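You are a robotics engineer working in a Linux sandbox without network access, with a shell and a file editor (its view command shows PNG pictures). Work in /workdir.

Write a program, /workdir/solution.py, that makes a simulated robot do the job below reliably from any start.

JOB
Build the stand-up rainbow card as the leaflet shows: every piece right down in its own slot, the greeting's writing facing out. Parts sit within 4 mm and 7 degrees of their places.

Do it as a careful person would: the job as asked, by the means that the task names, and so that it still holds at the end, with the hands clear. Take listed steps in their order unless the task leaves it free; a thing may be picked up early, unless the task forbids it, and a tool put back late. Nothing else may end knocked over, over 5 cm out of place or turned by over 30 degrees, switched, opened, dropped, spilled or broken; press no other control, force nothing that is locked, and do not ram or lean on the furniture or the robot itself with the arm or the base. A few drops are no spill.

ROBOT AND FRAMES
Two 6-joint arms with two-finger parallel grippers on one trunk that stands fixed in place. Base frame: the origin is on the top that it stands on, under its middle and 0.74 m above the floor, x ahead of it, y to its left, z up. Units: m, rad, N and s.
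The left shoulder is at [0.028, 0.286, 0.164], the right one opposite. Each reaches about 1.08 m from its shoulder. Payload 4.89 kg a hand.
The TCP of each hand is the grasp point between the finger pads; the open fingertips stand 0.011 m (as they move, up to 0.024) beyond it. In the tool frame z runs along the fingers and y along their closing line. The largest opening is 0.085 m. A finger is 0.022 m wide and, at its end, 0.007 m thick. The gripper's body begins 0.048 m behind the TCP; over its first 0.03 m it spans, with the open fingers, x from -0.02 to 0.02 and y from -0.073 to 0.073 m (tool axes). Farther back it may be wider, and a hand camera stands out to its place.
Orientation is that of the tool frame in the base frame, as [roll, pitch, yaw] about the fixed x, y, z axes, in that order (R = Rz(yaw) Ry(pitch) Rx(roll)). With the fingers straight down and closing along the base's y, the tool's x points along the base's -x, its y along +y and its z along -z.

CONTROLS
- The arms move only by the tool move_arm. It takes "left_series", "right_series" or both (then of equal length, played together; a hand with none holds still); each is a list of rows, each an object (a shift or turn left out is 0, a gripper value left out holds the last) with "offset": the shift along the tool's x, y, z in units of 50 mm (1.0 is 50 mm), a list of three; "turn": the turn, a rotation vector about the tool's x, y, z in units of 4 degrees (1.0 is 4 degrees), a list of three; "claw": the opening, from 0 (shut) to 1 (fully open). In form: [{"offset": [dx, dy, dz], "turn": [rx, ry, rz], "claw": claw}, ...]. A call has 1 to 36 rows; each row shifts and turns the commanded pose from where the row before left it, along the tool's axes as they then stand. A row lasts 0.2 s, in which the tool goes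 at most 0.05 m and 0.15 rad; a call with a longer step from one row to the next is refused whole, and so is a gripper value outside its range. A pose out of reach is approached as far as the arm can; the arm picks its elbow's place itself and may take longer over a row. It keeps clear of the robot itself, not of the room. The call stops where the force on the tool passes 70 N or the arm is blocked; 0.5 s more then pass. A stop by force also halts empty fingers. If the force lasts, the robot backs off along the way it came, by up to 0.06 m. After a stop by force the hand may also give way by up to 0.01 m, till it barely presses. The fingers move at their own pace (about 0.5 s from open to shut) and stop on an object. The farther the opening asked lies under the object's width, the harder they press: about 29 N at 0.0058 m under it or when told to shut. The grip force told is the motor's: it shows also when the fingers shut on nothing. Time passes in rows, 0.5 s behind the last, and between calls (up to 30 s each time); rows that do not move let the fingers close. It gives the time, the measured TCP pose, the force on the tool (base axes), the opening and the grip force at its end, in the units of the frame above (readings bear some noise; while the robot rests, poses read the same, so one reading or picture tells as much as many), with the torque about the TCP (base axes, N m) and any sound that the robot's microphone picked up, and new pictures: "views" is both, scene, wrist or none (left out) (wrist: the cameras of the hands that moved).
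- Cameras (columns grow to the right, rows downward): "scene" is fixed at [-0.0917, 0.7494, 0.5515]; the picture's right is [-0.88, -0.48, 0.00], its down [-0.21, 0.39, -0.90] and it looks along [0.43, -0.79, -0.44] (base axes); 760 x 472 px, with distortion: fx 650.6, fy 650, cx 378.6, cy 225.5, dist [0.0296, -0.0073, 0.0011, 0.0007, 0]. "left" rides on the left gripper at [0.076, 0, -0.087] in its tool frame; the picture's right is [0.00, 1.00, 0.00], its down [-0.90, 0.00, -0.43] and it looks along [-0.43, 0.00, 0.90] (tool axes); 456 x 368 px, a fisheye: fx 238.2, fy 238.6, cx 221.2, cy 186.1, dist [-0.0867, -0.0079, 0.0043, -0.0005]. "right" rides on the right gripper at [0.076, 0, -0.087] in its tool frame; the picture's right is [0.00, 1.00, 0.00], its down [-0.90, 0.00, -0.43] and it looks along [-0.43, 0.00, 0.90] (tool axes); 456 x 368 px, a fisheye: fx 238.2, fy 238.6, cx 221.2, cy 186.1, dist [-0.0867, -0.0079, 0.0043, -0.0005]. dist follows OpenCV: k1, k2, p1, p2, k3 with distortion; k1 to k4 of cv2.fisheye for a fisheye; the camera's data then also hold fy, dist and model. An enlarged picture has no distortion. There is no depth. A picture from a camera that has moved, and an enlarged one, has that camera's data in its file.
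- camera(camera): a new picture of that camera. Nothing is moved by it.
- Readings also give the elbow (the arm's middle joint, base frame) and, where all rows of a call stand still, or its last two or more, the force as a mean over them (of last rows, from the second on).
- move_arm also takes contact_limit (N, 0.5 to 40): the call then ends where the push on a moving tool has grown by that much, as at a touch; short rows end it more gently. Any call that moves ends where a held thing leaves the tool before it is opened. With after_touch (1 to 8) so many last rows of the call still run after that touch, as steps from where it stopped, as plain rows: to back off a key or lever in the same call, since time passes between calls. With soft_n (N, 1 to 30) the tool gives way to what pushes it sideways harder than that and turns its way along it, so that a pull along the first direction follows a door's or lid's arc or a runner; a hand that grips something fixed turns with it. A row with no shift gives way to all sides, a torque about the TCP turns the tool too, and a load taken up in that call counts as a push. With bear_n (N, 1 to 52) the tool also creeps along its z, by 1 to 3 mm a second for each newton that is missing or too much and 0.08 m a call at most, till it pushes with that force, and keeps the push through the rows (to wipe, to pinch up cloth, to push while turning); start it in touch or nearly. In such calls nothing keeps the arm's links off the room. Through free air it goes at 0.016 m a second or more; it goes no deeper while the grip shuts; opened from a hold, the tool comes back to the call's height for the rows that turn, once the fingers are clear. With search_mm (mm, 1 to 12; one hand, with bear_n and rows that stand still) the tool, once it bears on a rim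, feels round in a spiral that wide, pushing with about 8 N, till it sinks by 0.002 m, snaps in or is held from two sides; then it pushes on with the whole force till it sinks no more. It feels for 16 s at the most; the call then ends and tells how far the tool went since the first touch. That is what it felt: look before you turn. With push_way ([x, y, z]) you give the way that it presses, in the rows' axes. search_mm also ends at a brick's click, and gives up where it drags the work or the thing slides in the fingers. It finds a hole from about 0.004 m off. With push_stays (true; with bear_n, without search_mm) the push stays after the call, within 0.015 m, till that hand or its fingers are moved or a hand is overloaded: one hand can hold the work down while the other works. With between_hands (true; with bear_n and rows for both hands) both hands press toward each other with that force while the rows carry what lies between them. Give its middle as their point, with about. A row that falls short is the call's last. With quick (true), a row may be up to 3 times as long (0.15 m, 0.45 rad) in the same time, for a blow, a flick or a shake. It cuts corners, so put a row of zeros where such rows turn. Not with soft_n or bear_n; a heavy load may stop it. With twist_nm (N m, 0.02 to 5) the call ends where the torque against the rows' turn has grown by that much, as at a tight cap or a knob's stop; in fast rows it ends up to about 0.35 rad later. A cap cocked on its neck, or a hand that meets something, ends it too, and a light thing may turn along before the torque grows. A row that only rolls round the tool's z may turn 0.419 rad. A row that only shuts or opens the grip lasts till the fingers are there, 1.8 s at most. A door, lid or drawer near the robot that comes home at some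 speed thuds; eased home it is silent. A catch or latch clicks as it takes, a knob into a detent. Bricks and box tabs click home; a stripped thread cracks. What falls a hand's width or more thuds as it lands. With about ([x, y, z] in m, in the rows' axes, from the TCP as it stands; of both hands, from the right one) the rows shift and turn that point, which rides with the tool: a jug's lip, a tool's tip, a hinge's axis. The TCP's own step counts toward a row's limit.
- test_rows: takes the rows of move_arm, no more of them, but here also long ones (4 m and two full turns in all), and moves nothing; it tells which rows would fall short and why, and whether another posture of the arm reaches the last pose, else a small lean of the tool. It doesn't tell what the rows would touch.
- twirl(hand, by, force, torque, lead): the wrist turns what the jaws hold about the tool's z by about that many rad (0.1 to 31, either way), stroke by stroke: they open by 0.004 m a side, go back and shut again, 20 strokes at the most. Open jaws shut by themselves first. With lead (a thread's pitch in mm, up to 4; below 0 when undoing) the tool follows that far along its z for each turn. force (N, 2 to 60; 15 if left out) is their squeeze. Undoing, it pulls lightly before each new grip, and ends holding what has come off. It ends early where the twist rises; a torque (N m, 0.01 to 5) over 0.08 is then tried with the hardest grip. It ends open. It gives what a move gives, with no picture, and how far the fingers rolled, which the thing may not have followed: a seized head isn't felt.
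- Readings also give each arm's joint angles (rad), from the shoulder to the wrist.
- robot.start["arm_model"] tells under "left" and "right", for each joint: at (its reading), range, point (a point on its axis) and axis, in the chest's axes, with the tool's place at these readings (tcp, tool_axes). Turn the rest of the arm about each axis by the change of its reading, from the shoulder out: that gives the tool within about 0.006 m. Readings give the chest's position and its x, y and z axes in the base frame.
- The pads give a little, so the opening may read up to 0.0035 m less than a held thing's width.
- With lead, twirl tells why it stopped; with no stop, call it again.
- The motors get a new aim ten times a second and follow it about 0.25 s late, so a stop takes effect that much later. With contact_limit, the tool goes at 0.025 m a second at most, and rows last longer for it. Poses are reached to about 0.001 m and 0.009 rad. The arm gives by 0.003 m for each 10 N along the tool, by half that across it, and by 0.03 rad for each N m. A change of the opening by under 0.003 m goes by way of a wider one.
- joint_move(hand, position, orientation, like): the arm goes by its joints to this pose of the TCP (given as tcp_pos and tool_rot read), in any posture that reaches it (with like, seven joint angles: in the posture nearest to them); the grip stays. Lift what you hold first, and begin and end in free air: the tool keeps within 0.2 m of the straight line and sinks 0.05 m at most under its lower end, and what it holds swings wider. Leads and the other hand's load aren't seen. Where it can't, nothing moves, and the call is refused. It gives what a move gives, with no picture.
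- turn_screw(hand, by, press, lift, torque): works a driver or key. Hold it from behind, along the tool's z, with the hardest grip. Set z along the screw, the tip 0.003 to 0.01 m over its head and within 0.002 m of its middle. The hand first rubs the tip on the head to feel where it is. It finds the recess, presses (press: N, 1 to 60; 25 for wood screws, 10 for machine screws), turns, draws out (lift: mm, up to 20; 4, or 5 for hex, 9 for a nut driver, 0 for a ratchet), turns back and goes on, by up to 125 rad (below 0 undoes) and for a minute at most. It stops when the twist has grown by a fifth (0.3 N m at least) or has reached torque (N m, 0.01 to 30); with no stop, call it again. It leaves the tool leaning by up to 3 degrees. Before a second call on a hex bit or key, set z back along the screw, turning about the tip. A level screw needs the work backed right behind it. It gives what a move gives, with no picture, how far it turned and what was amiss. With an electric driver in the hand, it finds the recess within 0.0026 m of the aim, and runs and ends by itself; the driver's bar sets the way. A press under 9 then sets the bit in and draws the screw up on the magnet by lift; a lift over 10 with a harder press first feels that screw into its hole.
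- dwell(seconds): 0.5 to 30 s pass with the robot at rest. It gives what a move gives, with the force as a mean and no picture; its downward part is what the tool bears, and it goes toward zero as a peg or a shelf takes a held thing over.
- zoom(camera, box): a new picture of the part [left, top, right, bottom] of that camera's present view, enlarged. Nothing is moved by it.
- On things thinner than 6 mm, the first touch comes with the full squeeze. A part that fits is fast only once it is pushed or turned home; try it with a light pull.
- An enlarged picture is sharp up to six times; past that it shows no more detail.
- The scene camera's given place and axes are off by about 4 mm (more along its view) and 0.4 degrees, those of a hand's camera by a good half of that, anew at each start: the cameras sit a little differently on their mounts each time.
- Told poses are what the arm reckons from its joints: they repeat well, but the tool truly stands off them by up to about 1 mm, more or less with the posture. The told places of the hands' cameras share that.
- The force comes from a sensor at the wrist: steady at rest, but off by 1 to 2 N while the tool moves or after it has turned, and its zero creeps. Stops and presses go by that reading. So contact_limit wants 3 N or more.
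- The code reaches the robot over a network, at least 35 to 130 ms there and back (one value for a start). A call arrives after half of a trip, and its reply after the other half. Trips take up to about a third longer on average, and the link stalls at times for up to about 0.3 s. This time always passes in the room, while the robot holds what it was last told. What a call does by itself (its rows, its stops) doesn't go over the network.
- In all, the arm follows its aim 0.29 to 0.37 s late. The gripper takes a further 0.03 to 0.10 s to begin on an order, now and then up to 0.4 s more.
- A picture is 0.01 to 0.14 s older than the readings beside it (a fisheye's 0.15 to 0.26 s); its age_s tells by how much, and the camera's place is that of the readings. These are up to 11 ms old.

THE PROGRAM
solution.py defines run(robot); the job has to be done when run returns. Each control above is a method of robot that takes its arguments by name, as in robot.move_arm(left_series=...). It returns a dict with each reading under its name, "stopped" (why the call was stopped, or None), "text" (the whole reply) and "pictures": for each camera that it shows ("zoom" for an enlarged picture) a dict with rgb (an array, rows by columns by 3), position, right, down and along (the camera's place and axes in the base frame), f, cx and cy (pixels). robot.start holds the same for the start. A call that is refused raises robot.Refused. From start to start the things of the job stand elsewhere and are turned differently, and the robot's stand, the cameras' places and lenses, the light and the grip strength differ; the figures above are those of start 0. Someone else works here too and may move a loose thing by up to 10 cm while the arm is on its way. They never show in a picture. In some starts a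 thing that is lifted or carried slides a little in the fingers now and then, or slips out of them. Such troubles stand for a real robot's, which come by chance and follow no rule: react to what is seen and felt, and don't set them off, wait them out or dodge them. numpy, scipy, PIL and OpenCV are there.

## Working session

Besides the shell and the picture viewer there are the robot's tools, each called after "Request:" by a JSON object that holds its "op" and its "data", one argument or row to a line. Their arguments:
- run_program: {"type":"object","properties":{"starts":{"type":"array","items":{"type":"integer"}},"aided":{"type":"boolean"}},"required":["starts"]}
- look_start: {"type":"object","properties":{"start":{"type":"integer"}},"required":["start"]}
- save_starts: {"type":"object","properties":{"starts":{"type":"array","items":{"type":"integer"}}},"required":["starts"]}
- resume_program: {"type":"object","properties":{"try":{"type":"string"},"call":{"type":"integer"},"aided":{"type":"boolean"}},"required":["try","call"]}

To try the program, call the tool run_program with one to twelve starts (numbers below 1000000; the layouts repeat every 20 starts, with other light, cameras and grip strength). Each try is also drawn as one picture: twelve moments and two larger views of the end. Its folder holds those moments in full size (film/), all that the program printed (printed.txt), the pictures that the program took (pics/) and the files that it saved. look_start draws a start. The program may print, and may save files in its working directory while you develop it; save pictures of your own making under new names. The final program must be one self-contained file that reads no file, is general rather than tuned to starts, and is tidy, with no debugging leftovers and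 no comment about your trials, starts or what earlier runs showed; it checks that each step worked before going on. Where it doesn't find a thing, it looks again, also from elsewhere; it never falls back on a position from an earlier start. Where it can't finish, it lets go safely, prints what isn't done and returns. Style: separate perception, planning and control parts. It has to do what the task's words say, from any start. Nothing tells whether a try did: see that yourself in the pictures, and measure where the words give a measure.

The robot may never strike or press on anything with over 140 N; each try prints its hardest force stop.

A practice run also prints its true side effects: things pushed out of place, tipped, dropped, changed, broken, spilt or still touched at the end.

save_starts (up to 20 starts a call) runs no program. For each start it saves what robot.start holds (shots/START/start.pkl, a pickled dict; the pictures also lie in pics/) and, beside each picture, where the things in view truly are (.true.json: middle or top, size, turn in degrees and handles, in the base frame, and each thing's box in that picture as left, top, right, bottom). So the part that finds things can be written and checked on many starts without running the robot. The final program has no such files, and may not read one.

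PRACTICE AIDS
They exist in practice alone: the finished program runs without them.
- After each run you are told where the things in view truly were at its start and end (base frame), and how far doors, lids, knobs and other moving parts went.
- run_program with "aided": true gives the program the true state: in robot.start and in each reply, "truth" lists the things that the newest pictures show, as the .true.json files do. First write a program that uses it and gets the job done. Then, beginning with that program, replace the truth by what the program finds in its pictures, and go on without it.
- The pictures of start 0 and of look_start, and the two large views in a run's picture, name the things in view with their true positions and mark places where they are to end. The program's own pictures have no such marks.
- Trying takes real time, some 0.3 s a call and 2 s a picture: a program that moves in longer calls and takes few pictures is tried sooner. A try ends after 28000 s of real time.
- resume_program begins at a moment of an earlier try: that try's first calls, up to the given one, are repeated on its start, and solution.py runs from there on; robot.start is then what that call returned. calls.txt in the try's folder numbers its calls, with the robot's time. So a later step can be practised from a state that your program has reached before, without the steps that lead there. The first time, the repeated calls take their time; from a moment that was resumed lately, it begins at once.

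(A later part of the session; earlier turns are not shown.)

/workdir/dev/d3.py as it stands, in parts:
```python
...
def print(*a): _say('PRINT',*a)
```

Request:
{"op": "run_program", "data": {
  "starts": [200,201,202,203,204,205,206,207,208,209]
}}

```text
start 200: the program ran to its end; ended at 718 s after 407 calls; force stops 0; side effects: none; picture: runs/025_start200/film.png
truly, at the start (base frame, m): slotted card base middle [0.238, -0.044, 0.01], turned 6.0 degrees; greeting banner middle [0.262, -0.277, 0.024], turned -84.0 degrees; paper cloud middle [0.309, -0.225, 0.03], turned -84.0 degrees; paper cloud middle [0.319, -0.319, 0.03], turned -84.0 degrees; purple rainbow arch middle [0.238, 0.267, 0.034], turned -87.0 degrees; blue rainbow arch middle [0.272, 0.269, 0.04], turned -87.0 degrees; green rainbow arch middle [0.306, 0.271, 0.046], turned -87.0 degrees; yellow rainbow arch middle [0.34, 0.273, 0.052], turned -87.0 degrees; orange rainbow arch middle [0.374, 0.275, 0.058], turned -87.0 degrees; red rainbow arch middle [0.408, 0.276, 0.064], turned -87.0 degrees; pink paper balloon middle [0.366, -0.224, 0.071], turned -84.0 degrees; teal paper balloon middle [0.373, -0.308, 0.083], turned -84.0 degrees; purple paper balloon middle [0.433, -0.3, 0.086], turned -84.0 degrees; paper sun middle [0.425, -0.22, 0.083], turned -84.0 degrees; sky panel middle [0.44, 0.278, 0.09], turned -87.0 degrees; rainbow card leaflet middle [0.605, -0.018, 0.133], turned -93.0 degrees
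truly, at the end (base frame, m): slotted card base middle [0.238, -0.047, 0.01], turned 5.0 degrees; greeting banner middle [0.244, -0.109, 0.024], turned 5.0 degrees; paper cloud middle [0.174, -0.102, 0.03], turned 5.0 degrees; paper cloud middle [0.311, -0.089, 0.03], turned 5.0 degrees; purple rainbow arch middle [0.241, -0.082, 0.034], turned 5.0 degrees; blue rainbow arch middle [0.24, -0.068, 0.04], turned 5.0 degrees; green rainbow arch middle [0.239, -0.056, 0.046], turned 5.0 degrees; yellow rainbow arch middle [0.238, -0.043, 0.052], turned 5.0 degrees; orange rainbow arch middle [0.236, -0.029, 0.058], turned 5.0 degrees; red rainbow arch middle [0.235, -0.016, 0.064], turned 5.0 degrees; pink paper balloon middle [0.316, 0.005, 0.071], turned 5.0 degrees; teal paper balloon middle [0.283, 0.003, 0.083], turned 5.0 degrees; purple paper balloon middle [0.226, -0.003, 0.086], turned 6.0 degrees; paper sun middle [0.166, -0.008, 0.083], turned 6.0 degrees; sky panel middle [0.232, 0.013, 0.09], turned 5.0 degrees; narrow drying rack middle [0.347, -0.269, 0.01], turned -84.0 degrees
The card is built.

start 201: the program ran to its end; ended at 720 s after 398 calls; force stops 0; side effects: none; picture: runs/025_start201/film.png
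truly, at the start (base frame, m): slotted card base middle [0.308, 0.114, 0.01], turned 80.0 degrees; greeting banner middle [0.21, -0.144, 0.024], turned -91.0 degrees; paper cloud middle [0.263, -0.098, 0.03], turned -91.0 degrees; paper cloud middle [0.261, -0.192, 0.03], turned -91.0 degrees; purple rainbow arch middle [0.193, 0.387, 0.034], turned -80.0 degrees; blue rainbow arch middle [0.226, 0.393, 0.04], turned -80.0 degrees; green rainbow arch middle [0.26, 0.398, 0.046], turned -80.0 degrees; yellow rainbow arch middle [0.293, 0.404, 0.052], turned -80.0 degrees; orange rainbow arch middle [0.327, 0.41, 0.058], turned -80.0 degrees; red rainbow arch middle [0.36, 0.416, 0.064], turned -80.0 degrees; pink paper balloon middle [0.319, -0.104, 0.071], turned -91.0 degrees; teal paper balloon middle [0.316, -0.188, 0.083], turned -91.0 degrees; purple paper balloon middle [0.376, -0.187, 0.086], turned -91.0 degrees; paper sun middle [0.378, -0.107, 0.083], turned -91.0 degrees; sky panel middle [0.393, 0.421, 0.09], turned -80.0 degrees; rainbow card leaflet middle [0.546, 0.123, 0.133], turned -89.0 degrees
truly, at the end (base frame, m): slotted card base middle [0.311, 0.114, 0.01], turned 79.0 degrees; greeting banner middle [0.373, 0.102, 0.024], turned 80.0 degrees; paper cloud middle [0.346, 0.037, 0.03], turned 80.0 degrees; paper cloud middle [0.372, 0.173, 0.03], turned 80.0 degrees; purple rainbow arch middle [0.345, 0.108, 0.034], turned 79.0 degrees; blue rainbow arch middle [0.332, 0.11, 0.04], turned 80.0 degrees; green rainbow arch middle [0.319, 0.112, 0.046], turned 80.0 degrees; yellow rainbow arch middle [0.307, 0.114, 0.052], turned 80.0 degrees; orange rainbow arch middle [0.294, 0.117, 0.058], turned 80.0 degrees; red rainbow arch middle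 [0.282, 0.119, 0.064], turned 79.0 degrees; pink paper balloon middle [0.282, 0.203, 0.071], turned 79.0 degrees; teal paper balloon middle [0.276, 0.171, 0.083], turned 79.0 degrees; purple paper balloon middle [0.267, 0.114, 0.086], turned 79.0 degrees; paper sun middle [0.254, 0.055, 0.083], turned 79.0 degrees; sky panel middle [0.252, 0.124, 0.09], turned 79.0 degrees; rainbow card leaflet middle [0.546, 0.123, 0.133], turned -89.0 degrees
The card is built.

start 202: the program ran to its end; ended at 727 s after 419 calls; force stops 0; side effects: none; picture: runs/025_start202/film.png
truly, at the start (base frame, m): slotted card base middle [0.212, 0.085, 0.01], turned 4.0 degrees; greeting banner middle [0.263, -0.202, 0.024], turned -91.0 degrees; paper cloud middle [0.316, -0.156, 0.03], turned -91.0 degrees; paper cloud middle [0.315, -0.25, 0.03], turned -91.0 degrees; purple rainbow arch middle [0.238, 0.31, 0.034], turned -90.0 degrees; blue rainbow arch middle [0.272, 0.31, 0.04], turned -90.0 degrees; green rainbow arch middle [0.306, 0.31, 0.046], turned -90.0 degrees; yellow rainbow arch middle [0.34, 0.31, 0.052], turned -90.0 degrees; orange rainbow arch middle [0.374, 0.31, 0.058], turned -90.0 degrees; red rainbow arch middle [0.408, 0.31, 0.064], turned -90.0 degrees; pink paper balloon middle [0.372, -0.161, 0.071], turned -91.0 degrees; teal paper balloon middle [0.37, -0.245, 0.083], turned -91.0 degrees; purple paper balloon middle [0.43, -0.244, 0.086], turned -91.0 degrees; paper sun middle [0.431, -0.164, 0.083], turned -91.0 degrees; sky panel middle [0.441, 0.31, 0.09], turned -90.0 degrees; rainbow card leaflet middle [0.594, 0.098, 0.133], turned -88.0 degrees
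truly, at the end (base frame, m): slotted card base middle [0.212, 0.084, 0.01], turned 4.0 degrees; greeting banner middle [0.217, 0.021, 0.024], turned 4.0 degrees; paper cloud middle [0.147, 0.03, 0.03], turned 4.0 degrees; paper cloud middle [0.285, 0.04, 0.03], turned 4.0 degrees; purple rainbow arch middle [0.215, 0.049, 0.034], turned 4.0 degrees; blue rainbow arch middle [0.214, 0.062, 0.04], turned 4.0 degrees; green rainbow arch middle [0.213, 0.075, 0.046], turned 4.0 degrees; yellow rainbow arch middle [0.212, 0.089, 0.052], turned 4.0 degrees; orange rainbow arch middle [0.211, 0.1, 0.058], turned 4.0 degrees; red rainbow arch middle [0.21, 0.113, 0.064], turned 4.0 degrees; pink paper balloon middle [0.292, 0.136, 0.071], turned 4.0 degrees; teal paper balloon middle [0.259, 0.132, 0.083], turned 4.0 degrees; purple paper balloon middle [0.201, 0.128, 0.086], turned 4.0 degrees; paper sun middle [0.141, 0.123, 0.083], turned 4.0 degrees; sky panel middle [0.208, 0.144, 0.09], turned 4.0 degrees; wide drying rack middle [0.34, 0.31, 0.01], turned -90.0 degrees
The card is built.

start 203: the program ran to its end; ended at 957 s after 515 calls; force stops 0; side effects: none; picture: runs/025_start203/film.png
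truly, at the start (base frame, m): slotted card base middle [0.195, 0.027, 0.01], turned 72.0 degrees; greeting banner middle [0.206, -0.204, 0.024], turned -93.0 degrees; paper cloud middle [0.261, -0.16, 0.03], turned -93.0 degrees; paper cloud middle [0.256, -0.253, 0.03], turned -93.0 degrees; purple rainbow arch middle [0.188, 0.335, 0.034], turned -95.0 degrees; blue rainbow arch middle [0.222, 0.332, 0.04], turned -95.0 degrees; green rainbow arch middle [0.256, 0.329, 0.046], turned -95.0 degrees; yellow rainbow arch middle [0.29, 0.326, 0.052], turned -95.0 degrees; orange rainbow arch middle [0.324, 0.323, 0.058], turned -95.0 degrees; red rainbow arch middle [0.358, 0.32, 0.064], turned -95.0 degrees; pink paper balloon middle [0.317, -0.167, 0.071], turned -93.0 degrees; teal paper balloon middle [0.311, -0.251, 0.083], turned -93.0 degrees; purple paper balloon middle [0.371, -0.253, 0.086], turned -93.0 degrees; paper sun middle [0.376, -0.173, 0.083], turned -93.0 degrees; sky panel middle [0.39, 0.317, 0.09], turned -95.0 degrees; rainbow card leaflet middle [0.54, 0.074, 0.133], turned -89.0 degrees
truly, at the end (base frame, m): slotted card base middle [0.197, 0.026, 0.01], turned 72.0 degrees; greeting banner middle [0.257, 0.006, 0.024], turned 72.0 degrees; paper cloud middle [0.222, -0.054, 0.03], turned 72.0 degrees; paper cloud middle [0.265, 0.077, 0.03], turned 72.0 degrees; purple rainbow arch middle [0.23, 0.015, 0.034], turned 72.0 degrees; blue rainbow arch middle [0.218, 0.02, 0.04], turned 72.0 degrees; green rainbow arch middle [0.205, 0.023, 0.046], turned 72.0 degrees; yellow rainbow arch middle [0.194, 0.027, 0.052], turned 72.0 degrees; orange rainbow arch middle [0.181, 0.032, 0.058], turned 72.0 degrees; red rainbow arch middle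 [0.167, 0.036, 0.064], turned 72.0 degrees; pink paper balloon middle [0.18, 0.119, 0.071], turned 72.0 degrees; teal paper balloon middle [0.168, 0.088, 0.083], turned 72.0 degrees; purple paper balloon middle [0.153, 0.032, 0.086], turned 72.0 degrees; paper sun middle [0.133, -0.024, 0.083], turned 72.0 degrees; sky panel middle [0.138, 0.045, 0.09], turned 72.0 degrees; wide drying rack middle [0.29, 0.326, 0.01], turned -95.0 degrees
The purple arch: it slipped out of the fingers.
The card is built.

start 204: the program ran to its end; ended at 835 s after 462 calls; force stops 0; side effects: none; picture: runs/025_start204/film.png
truly, at the start (base frame, m): slotted card base middle [0.17, -0.074, 0.01], turned 65.0 degrees; greeting banner middle [0.208, -0.327, 0.024], turned -90.0 degrees; paper cloud middle [0.259, -0.28, 0.03], turned -90.0 degrees; paper cloud middle [0.26, -0.374, 0.03], turned -90.0 degrees; purple rainbow arch middle [0.194, 0.21, 0.034], turned -83.0 degrees; blue rainbow arch middle [0.228, 0.214, 0.04], turned -83.0 degrees; green rainbow arch middle [0.261, 0.219, 0.046], turned -83.0 degrees; yellow rainbow arch middle [0.295, 0.223, 0.052], turned -83.0 degrees; orange rainbow arch middle [0.329, 0.228, 0.058], turned -83.0 degrees; red rainbow arch middle [0.363, 0.232, 0.064], turned -83.0 degrees; pink paper balloon middle [0.316, -0.285, 0.071], turned -90.0 degrees; teal paper balloon middle [0.315, -0.369, 0.083], turned -90.0 degrees; purple paper balloon middle [0.375, -0.366, 0.086], turned -90.0 degrees; paper sun middle [0.375, -0.287, 0.083], turned -90.0 degrees; sky panel middle [0.395, 0.236, 0.09], turned -83.0 degrees; rainbow card leaflet middle [0.542, -0.064, 0.133], turned -89.0 degrees
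truly, at the end (base frame, m): slotted card base middle [0.177, -0.077, 0.01], turned 64.0 degrees; greeting banner middle [0.233, -0.105, 0.024], turned 64.0 degrees; paper cloud middle [0.19, -0.161, 0.03], turned 64.0 degrees; paper cloud middle [0.251, -0.037, 0.03], turned 64.0 degrees; purple rainbow arch middle [0.208, -0.093, 0.034], turned 64.0 degrees; blue rainbow arch middle [0.196, -0.087, 0.04], turned 64.0 degrees; green rainbow arch middle [0.185, -0.082, 0.046], turned 64.0 degrees; yellow rainbow arch middle [0.173, -0.076, 0.052], turned 64.0 degrees; orange rainbow arch middle [0.161, -0.07, 0.058], turned 64.0 degrees; red rainbow arch middle [0.149, -0.064, 0.064], turned 64.0 degrees; pink paper balloon middle [0.173, 0.017, 0.071], turned 64.0 degrees; teal paper balloon middle [0.159, -0.014, 0.083], turned 64.0 degrees; purple paper balloon middle [0.133, -0.065, 0.086], turned 64.0 degrees; paper sun middle [0.106, -0.119, 0.083], turned 64.0 degrees; sky panel middle [0.123, -0.051, 0.09], turned 64.0 degrees; narrow drying rack middle [0.294, -0.327, 0.01], turned -90.0 degrees
The card is built.

start 205: the program ran to its end; ended at 817 s after 458 calls; force stops 0; side effects: none; picture: runs/025_start205/film.png
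truly, at the start (base frame, m): slotted card base middle [0.189, 0.075, 0.01], turned 39.0 degrees; greeting banner middle [0.26, -0.181, 0.024], turned -90.0 degrees; paper cloud middle [0.312, -0.134, 0.03], turned -90.0 degrees; paper cloud middle [0.312, -0.228, 0.03], turned -90.0 degrees; purple rainbow arch middle [0.243, 0.365, 0.034], turned -95.0 degrees; blue rainbow arch middle [0.277, 0.362, 0.04], turned -95.0 degrees; green rainbow arch middle [0.311, 0.359, 0.046], turned -95.0 degrees; yellow rainbow arch middle [0.345, 0.356, 0.052], turned -95.0 degrees; orange rainbow arch middle [0.379, 0.353, 0.058], turned -95.0 degrees; red rainbow arch middle [0.412, 0.349, 0.064], turned -95.0 degrees; pink paper balloon middle [0.369, -0.139, 0.071], turned -90.0 degrees; teal paper balloon middle [0.367, -0.223, 0.083], turned -90.0 degrees; purple paper balloon middle [0.427, -0.221, 0.086], turned -90.0 degrees; paper sun middle [0.427, -0.141, 0.083], turned -90.0 degrees; sky panel middle [0.445, 0.346, 0.09], turned -95.0 degrees; rainbow card leaflet middle [0.588, 0.032, 0.133], turned -89.0 degrees
truly, at the end (base frame, m): slotted card base middle [0.191, 0.074, 0.01], turned 38.0 degrees; greeting banner middle [0.23, 0.025, 0.024], turned 38.0 degrees; paper cloud middle [0.167, -0.007, 0.03], turned 38.0 degrees; paper cloud middle [0.275, 0.078, 0.03], turned 38.0 degrees; purple rainbow arch middle [0.212, 0.047, 0.034], turned 38.0 degrees; blue rainbow arch middle [0.204, 0.057, 0.04], turned 38.0 degrees; green rainbow arch middle [0.196, 0.067, 0.046], turned 38.0 degrees; yellow rainbow arch middle [0.188, 0.077, 0.052], turned 38.0 degrees; orange rainbow arch middle [0.179, 0.088, 0.058], turned 38.0 degrees; red rainbow arch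 middle [0.172, 0.097, 0.064], turned 38.0 degrees; pink paper balloon middle [0.228, 0.16, 0.071], turned 38.0 degrees; teal paper balloon middle [0.203, 0.139, 0.083], turned 38.0 degrees; purple paper balloon middle [0.156, 0.104, 0.086], turned 39.0 degrees; paper sun middle [0.109, 0.067, 0.083], turned 38.0 degrees; sky panel middle [0.153, 0.121, 0.09], turned 38.0 degrees; wide drying rack middle [0.345, 0.356, 0.01], turned -95.0 degrees
The card is built.

start 206: the program ran to its end; ended at 661 s after 395 calls; force stops 0; side effects: none; picture: runs/025_start206/film.png
truly, at the start (base frame, m): slotted card base middle [0.303, 0.061, 0.01], turned -34.0 degrees; greeting banner middle [0.256, -0.185, 0.024], turned -93.0 degrees; paper cloud middle [0.31, -0.141, 0.03], turned -93.0 degrees; paper cloud middle [0.305, -0.235, 0.03], turned -93.0 degrees; purple rainbow arch middle [0.245, 0.367, 0.034], turned -96.0 degrees; blue rainbow arch middle [0.279, 0.364, 0.04], turned -96.0 degrees; green rainbow arch middle [0.313, 0.36, 0.046], turned -96.0 degrees; yellow rainbow arch middle [0.347, 0.357, 0.052], turned -96.0 degrees; orange rainbow arch middle [0.38, 0.353, 0.058], turned -96.0 degrees; red rainbow arch middle [0.414, 0.35, 0.064], turned -96.0 degrees; pink paper balloon middle [0.366, -0.148, 0.071], turned -93.0 degrees; teal paper balloon middle [0.361, -0.232, 0.083], turned -93.0 degrees; purple paper balloon middle [0.421, -0.232, 0.086], turned -93.0 degrees; paper sun middle [0.425, -0.153, 0.083], turned -93.0 degrees; sky panel middle [0.447, 0.347, 0.09], turned -96.0 degrees; rainbow card leaflet middle [0.601, 0.049, 0.133], turned -93.0 degrees
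truly, at the end (base frame, m): slotted card base middle [0.301, 0.058, 0.01], turned -34.0 degrees; greeting banner middle [0.266, 0.006, 0.024], turned -34.0 degrees; paper cloud middle [0.217, 0.056, 0.03], turned -34.0 degrees; paper cloud middle [0.331, -0.021, 0.03], turned -34.0 degrees; purple rainbow arch middle [0.282, 0.029, 0.034], turned -34.0 degrees; blue rainbow arch middle [0.289, 0.04, 0.04], turned -34.0 degrees; green rainbow arch middle [0.296, 0.051, 0.046], turned -34.0 degrees; yellow rainbow arch middle [0.303, 0.062, 0.052], turned -34.0 degrees; orange rainbow arch middle [0.311, 0.072, 0.058], turned -34.0 degrees; red rainbow arch middle [0.319, 0.084, 0.064], turned -34.0 degrees; pink paper balloon middle [0.395, 0.049, 0.071], turned -34.0 degrees; teal paper balloon middle [0.368, 0.068, 0.083], turned -34.0 degrees; purple paper balloon middle [0.319, 0.099, 0.086], turned -34.0 degrees; paper sun middle [0.27, 0.134, 0.083], turned -34.0 degrees; sky panel middle [0.336, 0.109, 0.09], turned -34.0 degrees; wide drying rack middle [0.347, 0.357, 0.01], turned -96.0 degrees
The card is built.

start 207: the program ran to its end; ended at 866 s after 498 calls; force stops 0; side effects: none; picture: runs/025_start207/film.png
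truly, at the start (base frame, m): slotted card base middle [0.28, -0.114, 0.01], turned -23.0 degrees; greeting banner middle [0.262, -0.357, 0.024], turned -82.0 degrees; paper cloud middle [0.307, -0.303, 0.03], turned -82.0 degrees; paper cloud middle [0.32, -0.396, 0.03], turned -82.0 degrees; purple rainbow arch middle [0.24, 0.147, 0.034], turned -83.0 degrees; blue rainbow arch middle [0.273, 0.151, 0.04], turned -83.0 degrees; green rainbow arch middle [0.307, 0.155, 0.046], turned -83.0 degrees; yellow rainbow arch middle [0.341, 0.16, 0.052], turned -83.0 degrees; orange rainbow arch middle [0.375, 0.164, 0.058], turned -83.0 degrees; red rainbow arch middle [0.408, 0.169, 0.064], turned -83.0 degrees; pink paper balloon middle [0.364, -0.3, 0.071], turned -82.0 degrees; teal paper balloon middle [0.375, -0.383, 0.083], turned -82.0 degrees; purple paper balloon middle [0.434, -0.372, 0.086], turned -82.0 degrees; paper sun middle [0.422, -0.293, 0.083], turned -82.0 degrees; sky panel middle [0.441, 0.173, 0.09], turned -83.0 degrees; rainbow card leaflet middle [0.607, -0.089, 0.133], turned -90.0 degrees
truly, at the end (base frame, m): slotted card base middle [0.278, -0.117, 0.01], turned -24.0 degrees; greeting banner middle [0.253, -0.174, 0.024], turned -24.0 degrees; paper cloud middle [0.195, -0.134, 0.03], turned -24.0 degrees; paper cloud middle [0.322, -0.189, 0.03], turned -24.0 degrees; purple rainbow arch middle [0.265, -0.149, 0.034], turned -24.0 degrees; blue rainbow arch middle [0.269, -0.137, 0.04], turned -24.0 degrees; green rainbow arch middle [0.275, -0.125, 0.046], turned -24.0 degrees; yellow rainbow arch middle [0.28, -0.113, 0.052], turned -24.0 degrees; orange rainbow arch middle [0.286, -0.101, 0.058], turned -24.0 degrees; red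 rainbow arch middle [0.291, -0.088, 0.064], turned -24.0 degrees; pink paper balloon middle [0.373, -0.108, 0.071], turned -24.0 degrees; teal paper balloon middle [0.342, -0.096, 0.083], turned -23.0 degrees; purple paper balloon middle [0.289, -0.072, 0.086], turned -23.0 degrees; paper sun middle [0.235, -0.048, 0.083], turned -24.0 degrees; sky panel middle [0.303, -0.062, 0.09], turned -24.0 degrees; narrow drying rack middle [0.346, -0.345, 0.01], turned -82.0 degrees
The card is built.

start 208: the program ran to its end; ended at 715 s after 421 calls; force stops 0; side effects: none; picture: runs/025_start208/film.png
truly, at the start (base frame, m): slotted card base middle [0.257, -0.111, 0.01], turned -158.0 degrees; greeting banner middle [0.255, -0.345, 0.024], turned -90.0 degrees; paper cloud middle [0.307, -0.298, 0.03], turned -90.0 degrees; paper cloud middle [0.307, -0.392, 0.03], turned -90.0 degrees; purple rainbow arch middle [0.243, 0.119, 0.034], turned -82.0 degrees; blue rainbow arch middle [0.277, 0.124, 0.04], turned -82.0 degrees; green rainbow arch middle [0.31, 0.129, 0.046], turned -82.0 degrees; yellow rainbow arch middle [0.344, 0.134, 0.052], turned -82.0 degrees; orange rainbow arch middle [0.378, 0.139, 0.058], turned -82.0 degrees; red rainbow arch middle [0.411, 0.144, 0.064], turned -82.0 degrees; pink paper balloon middle [0.364, -0.303, 0.071], turned -90.0 degrees; teal paper balloon middle [0.363, -0.387, 0.083], turned -90.0 degrees; purple paper balloon middle [0.423, -0.385, 0.086], turned -90.0 degrees; paper sun middle [0.423, -0.305, 0.083], turned -90.0 degrees; sky panel middle [0.444, 0.149, 0.09], turned -82.0 degrees; rainbow card leaflet middle [0.6, -0.134, 0.133], turned -92.0 degrees
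truly, at the end (base frame, m): slotted card base middle [0.256, -0.11, 0.01], turned -159.0 degrees; greeting banner middle [0.233, -0.051, 0.024], turned -159.0 degrees; paper cloud middle [0.302, -0.039, 0.03], turned -159.0 degrees; paper cloud middle [0.174, -0.089, 0.03], turned -159.0 degrees; purple rainbow arch middle [0.244, -0.077, 0.034], turned -159.0 degrees; blue rainbow arch middle [0.248, -0.089, 0.04], turned -159.0 degrees; green rainbow arch middle [0.253, -0.102, 0.046], turned -159.0 degrees; yellow rainbow arch middle [0.258, -0.113, 0.052], turned -159.0 degrees; orange rainbow arch middle [0.262, -0.127, 0.058], turned -159.0 degrees; red rainbow arch middle [0.266, -0.137, 0.064], turned -159.0 degrees; pink paper balloon middle [0.196, -0.182, 0.071], turned -159.0 degrees; teal paper balloon middle [0.226, -0.17, 0.083], turned -158.0 degrees; purple paper balloon middle [0.28, -0.149, 0.086], turned -159.0 degrees; paper sun middle [0.336, -0.127, 0.083], turned -159.0 degrees; sky panel middle [0.278, -0.165, 0.09], turned -159.0 degrees; narrow drying rack middle [0.341, -0.345, 0.01], turned -90.0 degrees
The card is built.

start 209: the program ran to its end; ended at 860 s after 479 calls; force stops 0; side effects: none; picture: runs/025_start209/film.png
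truly, at the start (base frame, m): slotted card base middle [0.372, -0.032, 0.01], turned 95.0 degrees; greeting banner middle [0.269, -0.258, 0.024], turned -86.0 degrees; paper cloud middle [0.319, -0.208, 0.03], turned -86.0 degrees; paper cloud middle [0.324, -0.302, 0.03], turned -86.0 degrees; purple rainbow arch middle [0.238, 0.217, 0.034], turned -82.0 degrees; blue rainbow arch middle [0.272, 0.222, 0.04], turned -82.0 degrees; green rainbow arch middle [0.306, 0.226, 0.046], turned -82.0 degrees; yellow rainbow arch middle [0.339, 0.231, 0.052], turned -82.0 degrees; orange rainbow arch middle [0.373, 0.236, 0.058], turned -82.0 degrees; red rainbow arch middle [0.407, 0.241, 0.064], turned -82.0 degrees; pink paper balloon middle [0.375, -0.21, 0.071], turned -86.0 degrees; teal paper balloon middle [0.379, -0.294, 0.083], turned -86.0 degrees; purple paper balloon middle [0.439, -0.288, 0.086], turned -86.0 degrees; paper sun middle [0.434, -0.208, 0.083], turned -86.0 degrees; sky panel middle [0.439, 0.246, 0.09], turned -82.0 degrees; rainbow card leaflet middle [0.607, -0.015, 0.133], turned -89.0 degrees
truly, at the end (base frame, m): slotted card base middle [0.374, -0.032, 0.01], turned 94.0 degrees; greeting banner middle [0.437, -0.028, 0.024], turned 94.0 degrees; paper cloud middle [0.428, -0.097, 0.03], turned 94.0 degrees; paper cloud middle [0.418, 0.039, 0.03], turned 94.0 degrees; purple rainbow arch middle [0.409, -0.03, 0.034], turned 94.0 degrees; blue rainbow arch middle [0.396, -0.031, 0.04], turned 94.0 degrees; green rainbow arch middle [0.383, -0.032, 0.046], turned 94.0 degrees; yellow rainbow arch middle [0.371, -0.033, 0.052], turned 94.0 degrees; orange rainbow arch middle [0.357, -0.034, 0.058], turned 94.0 degrees; red rainbow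 arch middle [0.344, -0.035, 0.064], turned 94.0 degrees; pink paper balloon middle [0.323, 0.047, 0.071], turned 94.0 degrees; teal paper balloon middle [0.326, 0.014, 0.083], turned 94.0 degrees; purple paper balloon middle [0.33, -0.044, 0.086], turned 94.0 degrees; paper sun middle [0.334, -0.104, 0.083], turned 94.0 degrees; sky panel middle [0.315, -0.037, 0.09], turned 94.0 degrees; narrow drying rack middle [0.355, -0.253, 0.01], turned -86.0 degrees
The purple arch: it slipped out of the fingers.
The card is built.
```

```bash
cd /workdir && ls runs/025_start200 runs/025_start200/film | head -50; cat runs/025_start203/printed.txt | head
```

```text
runs/025_start200:
calls.txt
film
film.png
pics
printed.txt
solution.py

runs/025_start200/film:
00_0s.png
01_27s.png
02_70s.png
03_95s.png
04_121s.png
05_160s.png
06_227s.png
07_292s.png
08_367s.png
09_459s.png
10_633s.png
11_718s.png
The purple arch: it slipped out of the fingers.
The card is built.
```

View /workdir/runs/025_start203/film.png

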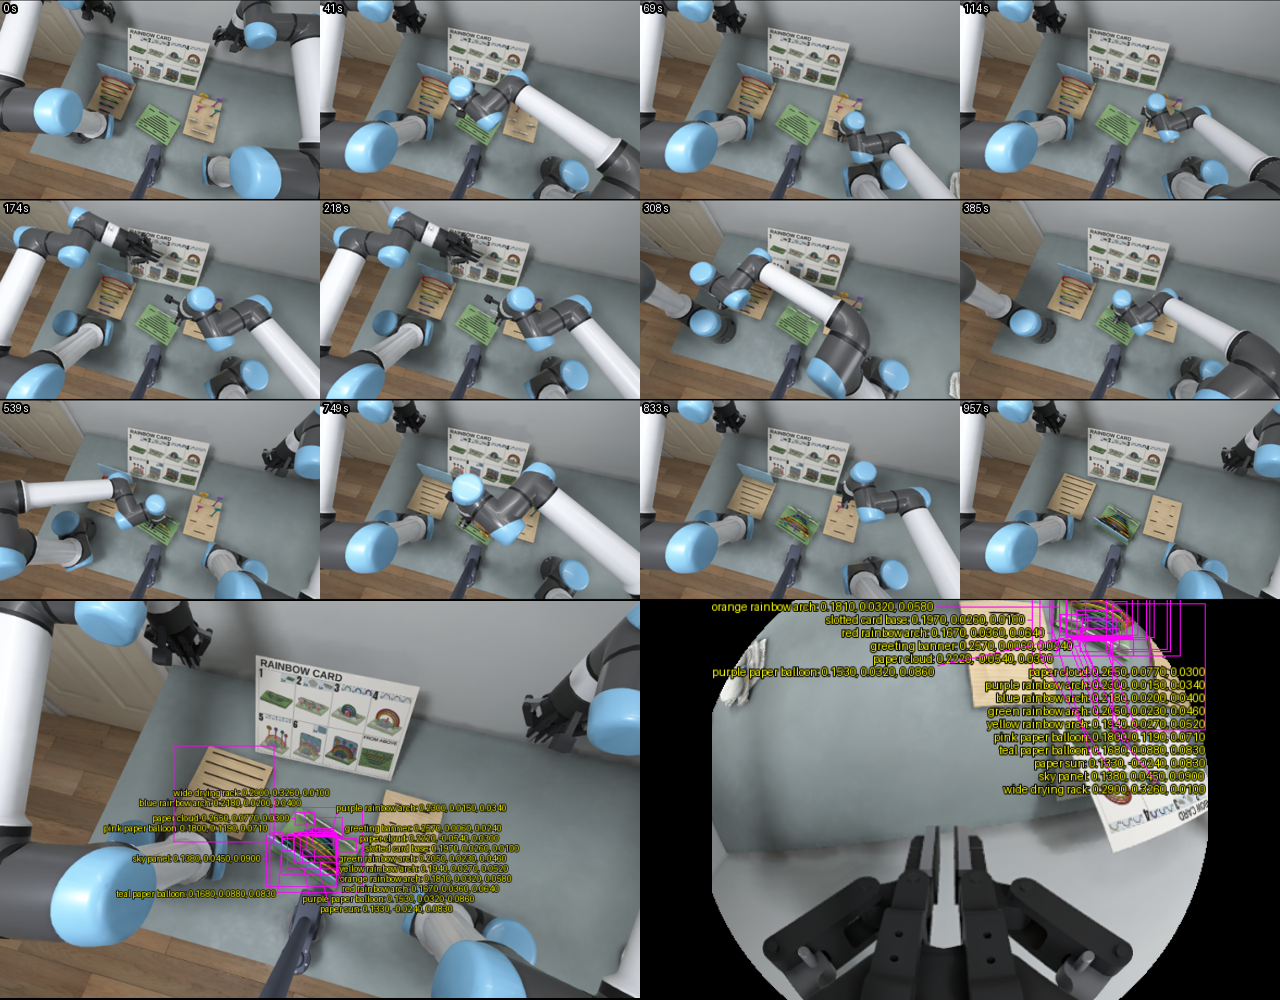

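```bash
cd /workdir && ls runs/025_start203/pics | tail -8; cat > dev/measure.py <<'E'
import sys, numpy as np
G=[(0,-63,24),(-69,-49,30),(69,-49,30)]+[(0,-35+13*r,34+6*r) for r in range(6)]+[(83,45,71),(50,45,83),(-8,45,86),(-68,45,83),(0,60,90)]
for l in sys.stdin:
    if not l.strip(): continue
    k,*rows=l.split(';')
    a=np.array([[float(v) for v in r.split()] for r in rows]); b=a[0]; t=np.radians(b[3]); R=np.array([[np.cos(t),-np.sin(t)],[np.sin(t),np.cos(t)]])
    g=np.array(G,float); e=np.c_[(a[1:,:2]-b[:2])@R-g[:,:2],a[1:,2]-g[:,2]]
    print(k,'worst mm %.1f'%np.linalg.norm(e,axis=1).max(),'dz',abs(e[:,2]).max(),'deg',abs(a[1:,3]-b[3]).max())
E
python3 dev/measure.py <<'E'
200;238 -47 10 5;244 -109 24 5;174 -102 30 5;311 -89 30 5;241 -82 34 5;240 -68 40 5;239 -56 46 5;238 -43 52 5;236 -29 58 5;235 -16 64 5;316 5 71 5;283 3 83 5;226 -3 86 6;166 -8 83 6;232 13 90 5
201;311 114 10 79;373 102 24 80;346 37 30 80;372 173 30 80;345 108 34 79;332 110 40 80;319 112 46 80;307 114 52 80;294 117 58 80;282 119 64 79;282 203 71 79;276 171 83 79;267 114 86 79;254 55 83 79;252 124 90 79
202;212 84 10 4;217 21 24 4;147 30 30 4;285 40 30 4;215 49 34 4;214 62 40 4;213 75 46 4;212 89 52 4;211 100 58 4;210 113 64 4;292 136 71 4;259 132 83 4;201 128 86 4;141 123 83 4;208 144 90 4
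203;197 26 10 72;257 6 24 72;222 -54 30 72;265 77 30 72;230 15 34 72;218 20 40 72;205 23 46 72;194 27 52 72;181 32 58 72;167 36 64 72;180 119 71 72;168 88 83 72;153 32 86 72;133 -24 83 72;138 45 90 72
204;177 -77 10 64;233 -105 24 64;190 -161 30 64;251 -37 30 64;208 -93 34 64;196 -87 40 64;185 -82 46 64;173 -76 52 64;161 -70 58 64;149 -64 64 64;173 17 71 64;159 -14 83 64;133 -65 86 64;106 -119 83 64;123 -51 90 64
205;191 74 10 38;230 25 24 38;167 -7 30 38;275 78 30 38;212 47 34 38;204 57 40 38;196 67 46 38;188 77 52 38;179 88 58 38;172 97 64 38;228 160 71 38;203 139 83 38;156 104 86 39;109 67 83 38;153 121 90 38
206;301 58 10 -34;266 6 24 -34;217 56 30 -34;331 -21 30 -34;282 29 34 -34;289 40 40 -34;296 51 46 -34;303 62 52 -34;311 72 58 -34;319 84 64 -34;395 49 71 -34;368 68 83 -34;319 99 86 -34;270 134 83 -34;336 109 90 -34
207;278 -117 10 -24;253 -174 24 -24;195 -134 30 -24;322 -189 30 -24;265 -149 34 -24;269 -137 40 -24;275 -125 46 -24;280 -113 52 -24;286 -101 58 -24;291 -88 64 -24;373 -108 71 -24;342 -96 83 -23;289 -72 86 -23;235 -48 83 -24;303 -62 90 -24
208;256 -110 10 -159;233 -51 24 -159;302 -39 30 -159;174 -89 30 -159;244 -77 34 -159;248 -89 40 -159;253 -102 46 -159;258 -113 52 -159;262 -127 58 -159;266 -137 64 -159;196 -182 71 -159;226 -170 83 -158;280 -149 86 -159;336 -127 83 -159;278 -165 90 -159
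209;374 -32 10 94;437 -28 24 94;428 -97 30 94;418 39 30 94;409 -30 34 94;396 -31 40 94;383 -32 46 94;371 -33 52 94;357 -34 58 94;344 -35 64 94;323 47 71 94;326 14 83 94;330 -44 86 94;334 -104 83 94;315 -37 90 94
E
```

```text
544_zoom.json
544_zoom.png
551_zoom.json
551_zoom.png
553_zoom.json
553_zoom.png
563_zoom.json
563_zoom.png
200 worst mm 1.2 dz 0.0 deg 1.0
201 worst mm 1.9 dz 0.0 deg 1.0
202 worst mm 1.4 dz 0.0 deg 0.0
203 worst mm 2.0 dz 0.0 deg 0.0
204 worst mm 1.7 dz 0.0 deg 0.0
205 worst mm 1.6 dz 0.0 deg 1.0
206 worst mm 1.9 dz 0.0 deg 0.0
207 worst mm 1.9 dz 0.0 deg 1.0
208 worst mm 1.4 dz 0.0 deg 1.0
209 worst mm 1.3 dz 0.0 deg 0.0
```

```bash
cd /workdir && cat src/d_control.py; sed -n 84,222p src/e_job.py
```

```text
# ======================================================================================
# Control
# ======================================================================================

FULL_GAP = 85 * MM
MAX_ROWS = 36
PLAY = np.repeat((1.2 * MM, 0.007), 3)


def rows_along(start, path):
    rows = []
    for before, after in zip([start] + path, path):
        change = twist(inv(before) @ after)
        rows.append({"offset": (change[:3] / (50 * MM)).tolist(), "turn": (change[3:] / (4 * DEG)).tolist()})
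    return rows


class Arm:
    """One hand with its camera.

    `aim` follows the pose that the robot was last told and `tool` is the measured one.
    `piece` is what the fingers hold and `hold` its pose in the tool's frame.
    """

    def __init__(self, robot, hand):
        self.robot, self.hand = robot, hand
        self.mount, self.white = NOMINAL_MOUNT, np.ones(3)
        self.lens = robot.start["pictures"][hand]
        self.piece, self.hold = None, None
        self._read(robot.start)
        self.aim = self.tool

    @property
    def load(self):
        return self.piece and (self.piece, self.hold)

    def _call(self, control, **arguments):
        try:
            return getattr(self.robot, control)(**arguments)
        except self.robot.Refused as refusal:
            raise Trouble(f"the robot refused {control}: {refusal}") from refusal

    def _read(self, reply):
        turn = Rotation.from_euler("xyz", reply[f"{self.hand}_tool_rot"]).as_rotvec()
        self.tool = pose(reply[f"{self.hand}_tcp_pos"], turn)
        self.force = np.array(reply.get(f"{self.hand}_mean force", reply[f"{self.hand}_force"]))
        self.gap = reply[f"{self.hand}_finger_gap"]
        self.stopped = reply["stopped"]

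    def _play(self, rows, **options):
        self._read(self._call("move_arm", **{f"{self.hand}_series": rows}, **options))

    def follow(self, path, gap=None, limit=None, rest=2):
        """Moves through these poses, one a row. False if the robot stopped or fell short."""
        path = list(path) + [path[-1]] * rest
        options = {"contact_limit": limit} if limit else {}
        for first in range(0, len(path), MAX_ROWS):
            part = path[first:first + MAX_ROWS]
            rows = rows_along(self.aim, part)
            if gap is not None and first == 0:
                rows[0]["claw"] = gap / FULL_GAP
            self._play(rows, **options)
            misses = [twist(inv(tool) @ self.tool) for tool in [self.aim] + part]
            arrived = not self.stopped and np.all(np.abs(misses[-1]) < 6 * PLAY)
            row = len(part) if arrived else np.argmin(np.linalg.norm(misses / PLAY, axis=1))
            excess = misses[row] - np.clip(misses[row], -PLAY, PLAY)
            self.aim = ([self.aim] + part)[row] @ pose(excess[:3], excess[3:])
            if self.piece and self.gap < THICKNESS / 2:
                self.piece.lose(self.tool @ self.hold)
                self.piece = None
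                raise Trouble("it slipped out of the fingers")
            if not arrived:
                return False
        return True

    def glide(self, goal, step=45 * MM, **options):
        return self.follow(line(self.aim, goal, step), **options)

    def aim_for(self, goal):
        """The aim that takes the measured pose to this goal."""
        return goal @ inv(self.tool) @ self.aim

    def set_gap(self, gap):
        self._play([{"claw": gap / FULL_GAP}, {}, {}])

    def grasp(self, width, bearing=None):
        """Shuts the fingers on something of this width, bearing with that force on what is under them."""
        opening = self.gap
        if bearing:
            self._play([{}] * 5 + [{"claw": 0}, {}, {}], bear_n=bearing)
            self.aim = self.tool
        else:
            self.set_gap(0)
        if not 0.8 * width - MM < self.gap < 1.2 * width + 3 * MM:
            self.set_gap(opening)
            raise Trouble("the fingers did not close on it")

    def release(self, gap=RELEASE_GAP):
        self.piece = None
        self.set_gap(gap)

    def objection(self, path):
        """Why the robot can't follow this path; empty if it can. Its end is tested most closely."""
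        head, tail = path[:-MAX_ROWS // 3], path[-MAX_ROWS // 3:]
        stride = len(head) // (MAX_ROWS - len(tail)) + 1
        rows = rows_along(self.aim, head[::-stride][::-1] + tail)
        text = self._call("test_rows", **{f"{self.hand}_series": rows})["text"]
        return text if "fall short" in text else ""

    def _view(self, picture):
        return View(picture, self.tool @ self.mount, self.white, self.tool, self.gap, self.load)

    def look_wide(self):
        return self._view(self._call("camera", camera=self.hand)["pictures"][self.hand])

    def look_at(self, points, margin=0.06):
        """An enlarged, undistorted picture of these points and that angle around them."""
        lens = self._view(self.lens)
        pixels = lens.project(np.reshape(points, (-1, 3)))
        reach = np.array([0.75, 0.68]) * lens.focal
        low = np.clip(pixels.min(axis=0) - margin * lens.focal, lens.centre - reach, lens.centre + reach - 80)
        high = np.clip(pixels.max(axis=0) + margin * lens.focal, low + 80, lens.centre + reach)
        box = [int(round(value)) for value in (*low, *high)]
        return self._view(self._call("zoom", camera=self.hand, box=box)["pictures"]["zoom"])


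            frame = locate_board(view, board, self.kit.pieces, closer or guesses, slack)
            if frame is not None:
                board.pose = frame
                return True
        return False

    def overview(self, x, y):
        """Takes both hands high over the table, y to each side. Returns each arm's view."""
        for arm in sorted(self.arms.values(), key=lambda arm: self.models[arm.hand].side * arm.aim[1, 3]):
            model = self.models[arm.hand]
            up, spot = raised(arm.aim, 0.42 - arm.aim[2, 3]), looking_down((x, model.side * y, 0.42))
            if self.kit.leaflet is not None:
                self.go_to(arm, spot, PICK_GAP)
            else:
                arm.follow(line(arm.aim, up) + (model.sweep(up, spot) or line(up, spot)), gap=PICK_GAP, rest=3)
        return {arm: arm.look_wide() for arm in self.arms.values()}

    def survey(self):
        """Finds the boards and the leaflet from high up, looking again from other places if need be."""
        for place in OVERVIEWS:
            views = self.overview(*place)
            for arm, view in views.items():
                cast = table_white(view)
                arm.white, view.rgb = arm.white * cast, view.rgb / np.float32(cast)
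                for board in self.kit.boards:
                    if board.pose is None:
                        self.find(arm, view, board, (0.3, view.eye[1]), 0.3, slack=6)
            if all(board.pose is not None for board in self.kit.boards):
                self.kit.leaflet = locate_leaflet(views.values(), self.kit.racks)
                return
        raise Trouble("not found: " + ", ".join(board.name for board in self.kit.boards if board.pose is None))

    def sight(self, arm, board, slack=1.0):
        """Looks at a board where it was. Returns the view, or None if the board doesn't show there."""
        view = arm.look_at(board.faces(board.pose))
        frame, _ = fit_board(view, board, board.pose, self.kit.pieces, slack)
        frame, support = fit_board(view, board, frame, self.kit.pieces, slack)
        if support < 0.8:
            nearby = locate_board(view, board, self.kit.pieces, [board.pose], slack)
            if nearby is not None:
                frame = nearby
            elif support < 0.6:
                return None
        board.pose = frame
        return view

    def find_again(self, arm, board, slack=1.0):
        """Searches for a board that has been moved, from ever higher up."""
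        for height in (0.0, 0.30, 0.45):
            if height > arm.aim[2, 3]:
                arm.glide(raised(arm.aim, height - arm.aim[2, 3]), rest=3)
            if self.find(arm, arm.look_wide(), board, board.pose[:2, 3], 0.15, slack):
                return
        raise Trouble(f"the {board.name} is not seen")

    def come_to(self, arm, board, goal, slack=1.0, **options):
        """Travels to goal(), a pose over the board, anew if the board turns out to have moved.

        Returns the last view of the board.
        """
        for attempt in range(5):
            expected = goal()
            self.travel(arm, expected, **options)
            view = self.sight(arm, board, slack)
            if view is None:
                self.find_again(arm, board, slack)
                continue
            if arm.piece:
                arm.hold = inv(arm.tool) @ fit_edge_on(view, arm.piece, arm.tool @ arm.hold)
            if np.linalg.norm(goal()[:3, 3] - arm.aim[:3, 3]) < 5 * MM:
                return view
            above = raised(goal(), max(arm.aim[2, 3] - goal()[2, 3], 0))
            if not arm.follow(line(arm.aim, above) + line(above, goal(), 25 * MM), rest=3):
                raise Trouble(f"the arm did not get down ({arm.stopped})")
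            close_view = self.sight(arm, board, slack)
            if close_view or attempt >= 2:
                return close_view or view
        raise Trouble(f"the {board.name} keeps moving")

    def calibrate(self, arm):
        """Finds how the camera sits on the hand, by looking at the base with the wrist turned."""
        base = self.kit.base
        for _ in range(3):
            tools, sightings = [], []
            for *offset, roll in CALIBRATION_VIEWS:
                spot = self.room().viewpoint(arm.hand, base.pose[:3, 3], np.array(offset) * MM, roll * DEG)
                if spot is None:
                    continue
                direct = self.models[arm.hand].sweep(arm.aim, spot)
                if not (tools and direct and self.room().is_free(arm.hand, direct, arm.gap, margin=10 * MM)):
                    direct = ending_at(self.clear_way(arm, spot, arm.gap), spot)
                if not (direct and arm.follow(direct, rest=3)):
                    continue
                view = self.sight(arm, base, slack=20)
                if view is None:
                    self.find_again(arm, base, slack=20)
                    break
                tools.append(view.tool)
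                sightings.append(inv(view.pose) @ base.pose)
            if len(tools) >= 4:
                mount, misfit = solve_mount(tools, sightings)
                if misfit < 6:
                    arm.mount, base.pose = mount, tools[-1] @ mount @ sightings[-1] if view else base.pose
                    return
        raise Trouble(f"the {arm.hand} camera's place could not be measured")

    def measure_hold(self, arm):
        """Shows the held piece's face to the other hand's camera, to learn how it sits in the fingers."""
        watcher, side = self.arms[OTHER[arm.hand]], self.models[arm.hand].side
        for yaw in sorted((0, np.pi), key=lambda yaw: -np.cos(yaw) * arm.aim[0, 0]):
            self.travel(arm, looking_down((0.36, side * 0.08, 0.42), yaw))
            self.travel(watcher, pose((0.36, -side * 0.08, 0.44), (side * 64 * DEG, 0, 0))
                        @ looking_down((0, 0, 0), -side * np.pi / 2))
            fingers = apply(arm.tool, [(0, 0, -15 * MM)])
            view = watcher.look_at(np.vstack([*arm.piece.faces(arm.tool @ arm.hold), fingers]), margin=0.1)
            hold, support = fit_face_on(view, arm.piece, arm.tool, arm.hold)
            if support > 0.5:
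                arm.hold = hold
                return
        raise Trouble("its place in the fingers could not be measured")

    def views_around(self, point):
        """Enlarged pictures of a place from three sides."""
        views = []
        for hand in sorted(HANDS, key=lambda hand: abs(np.linalg.norm(point - self.models[hand].origin) - 0.45)):
            for roll in (-120, 0, 120):
                spot = self.room().viewpoint(hand, point, (0.03, 0.11, 0.23), roll * DEG)
                if len(views) < 3 and self.go_to(self.arms[hand], spot):
                    views.append(self.arms[hand].look_at(ground_grid(point, 0.12, 0.12, point[2])))
        return views

    def examine(self, piece, point):
        """The pose of a lost piece near this point, from views centred on it; None if it isn't there."""
        for _ in range(3):
            views = self.views_around(point)
            frame = locate_loose(views, piece, self.kit, point) if len(views) > 1 else None
            if frame is None:
                break
            middle = np.r_[apply(frame, piece.points)[:, :2].mean(axis=0), BOARD_HEIGHT]
```

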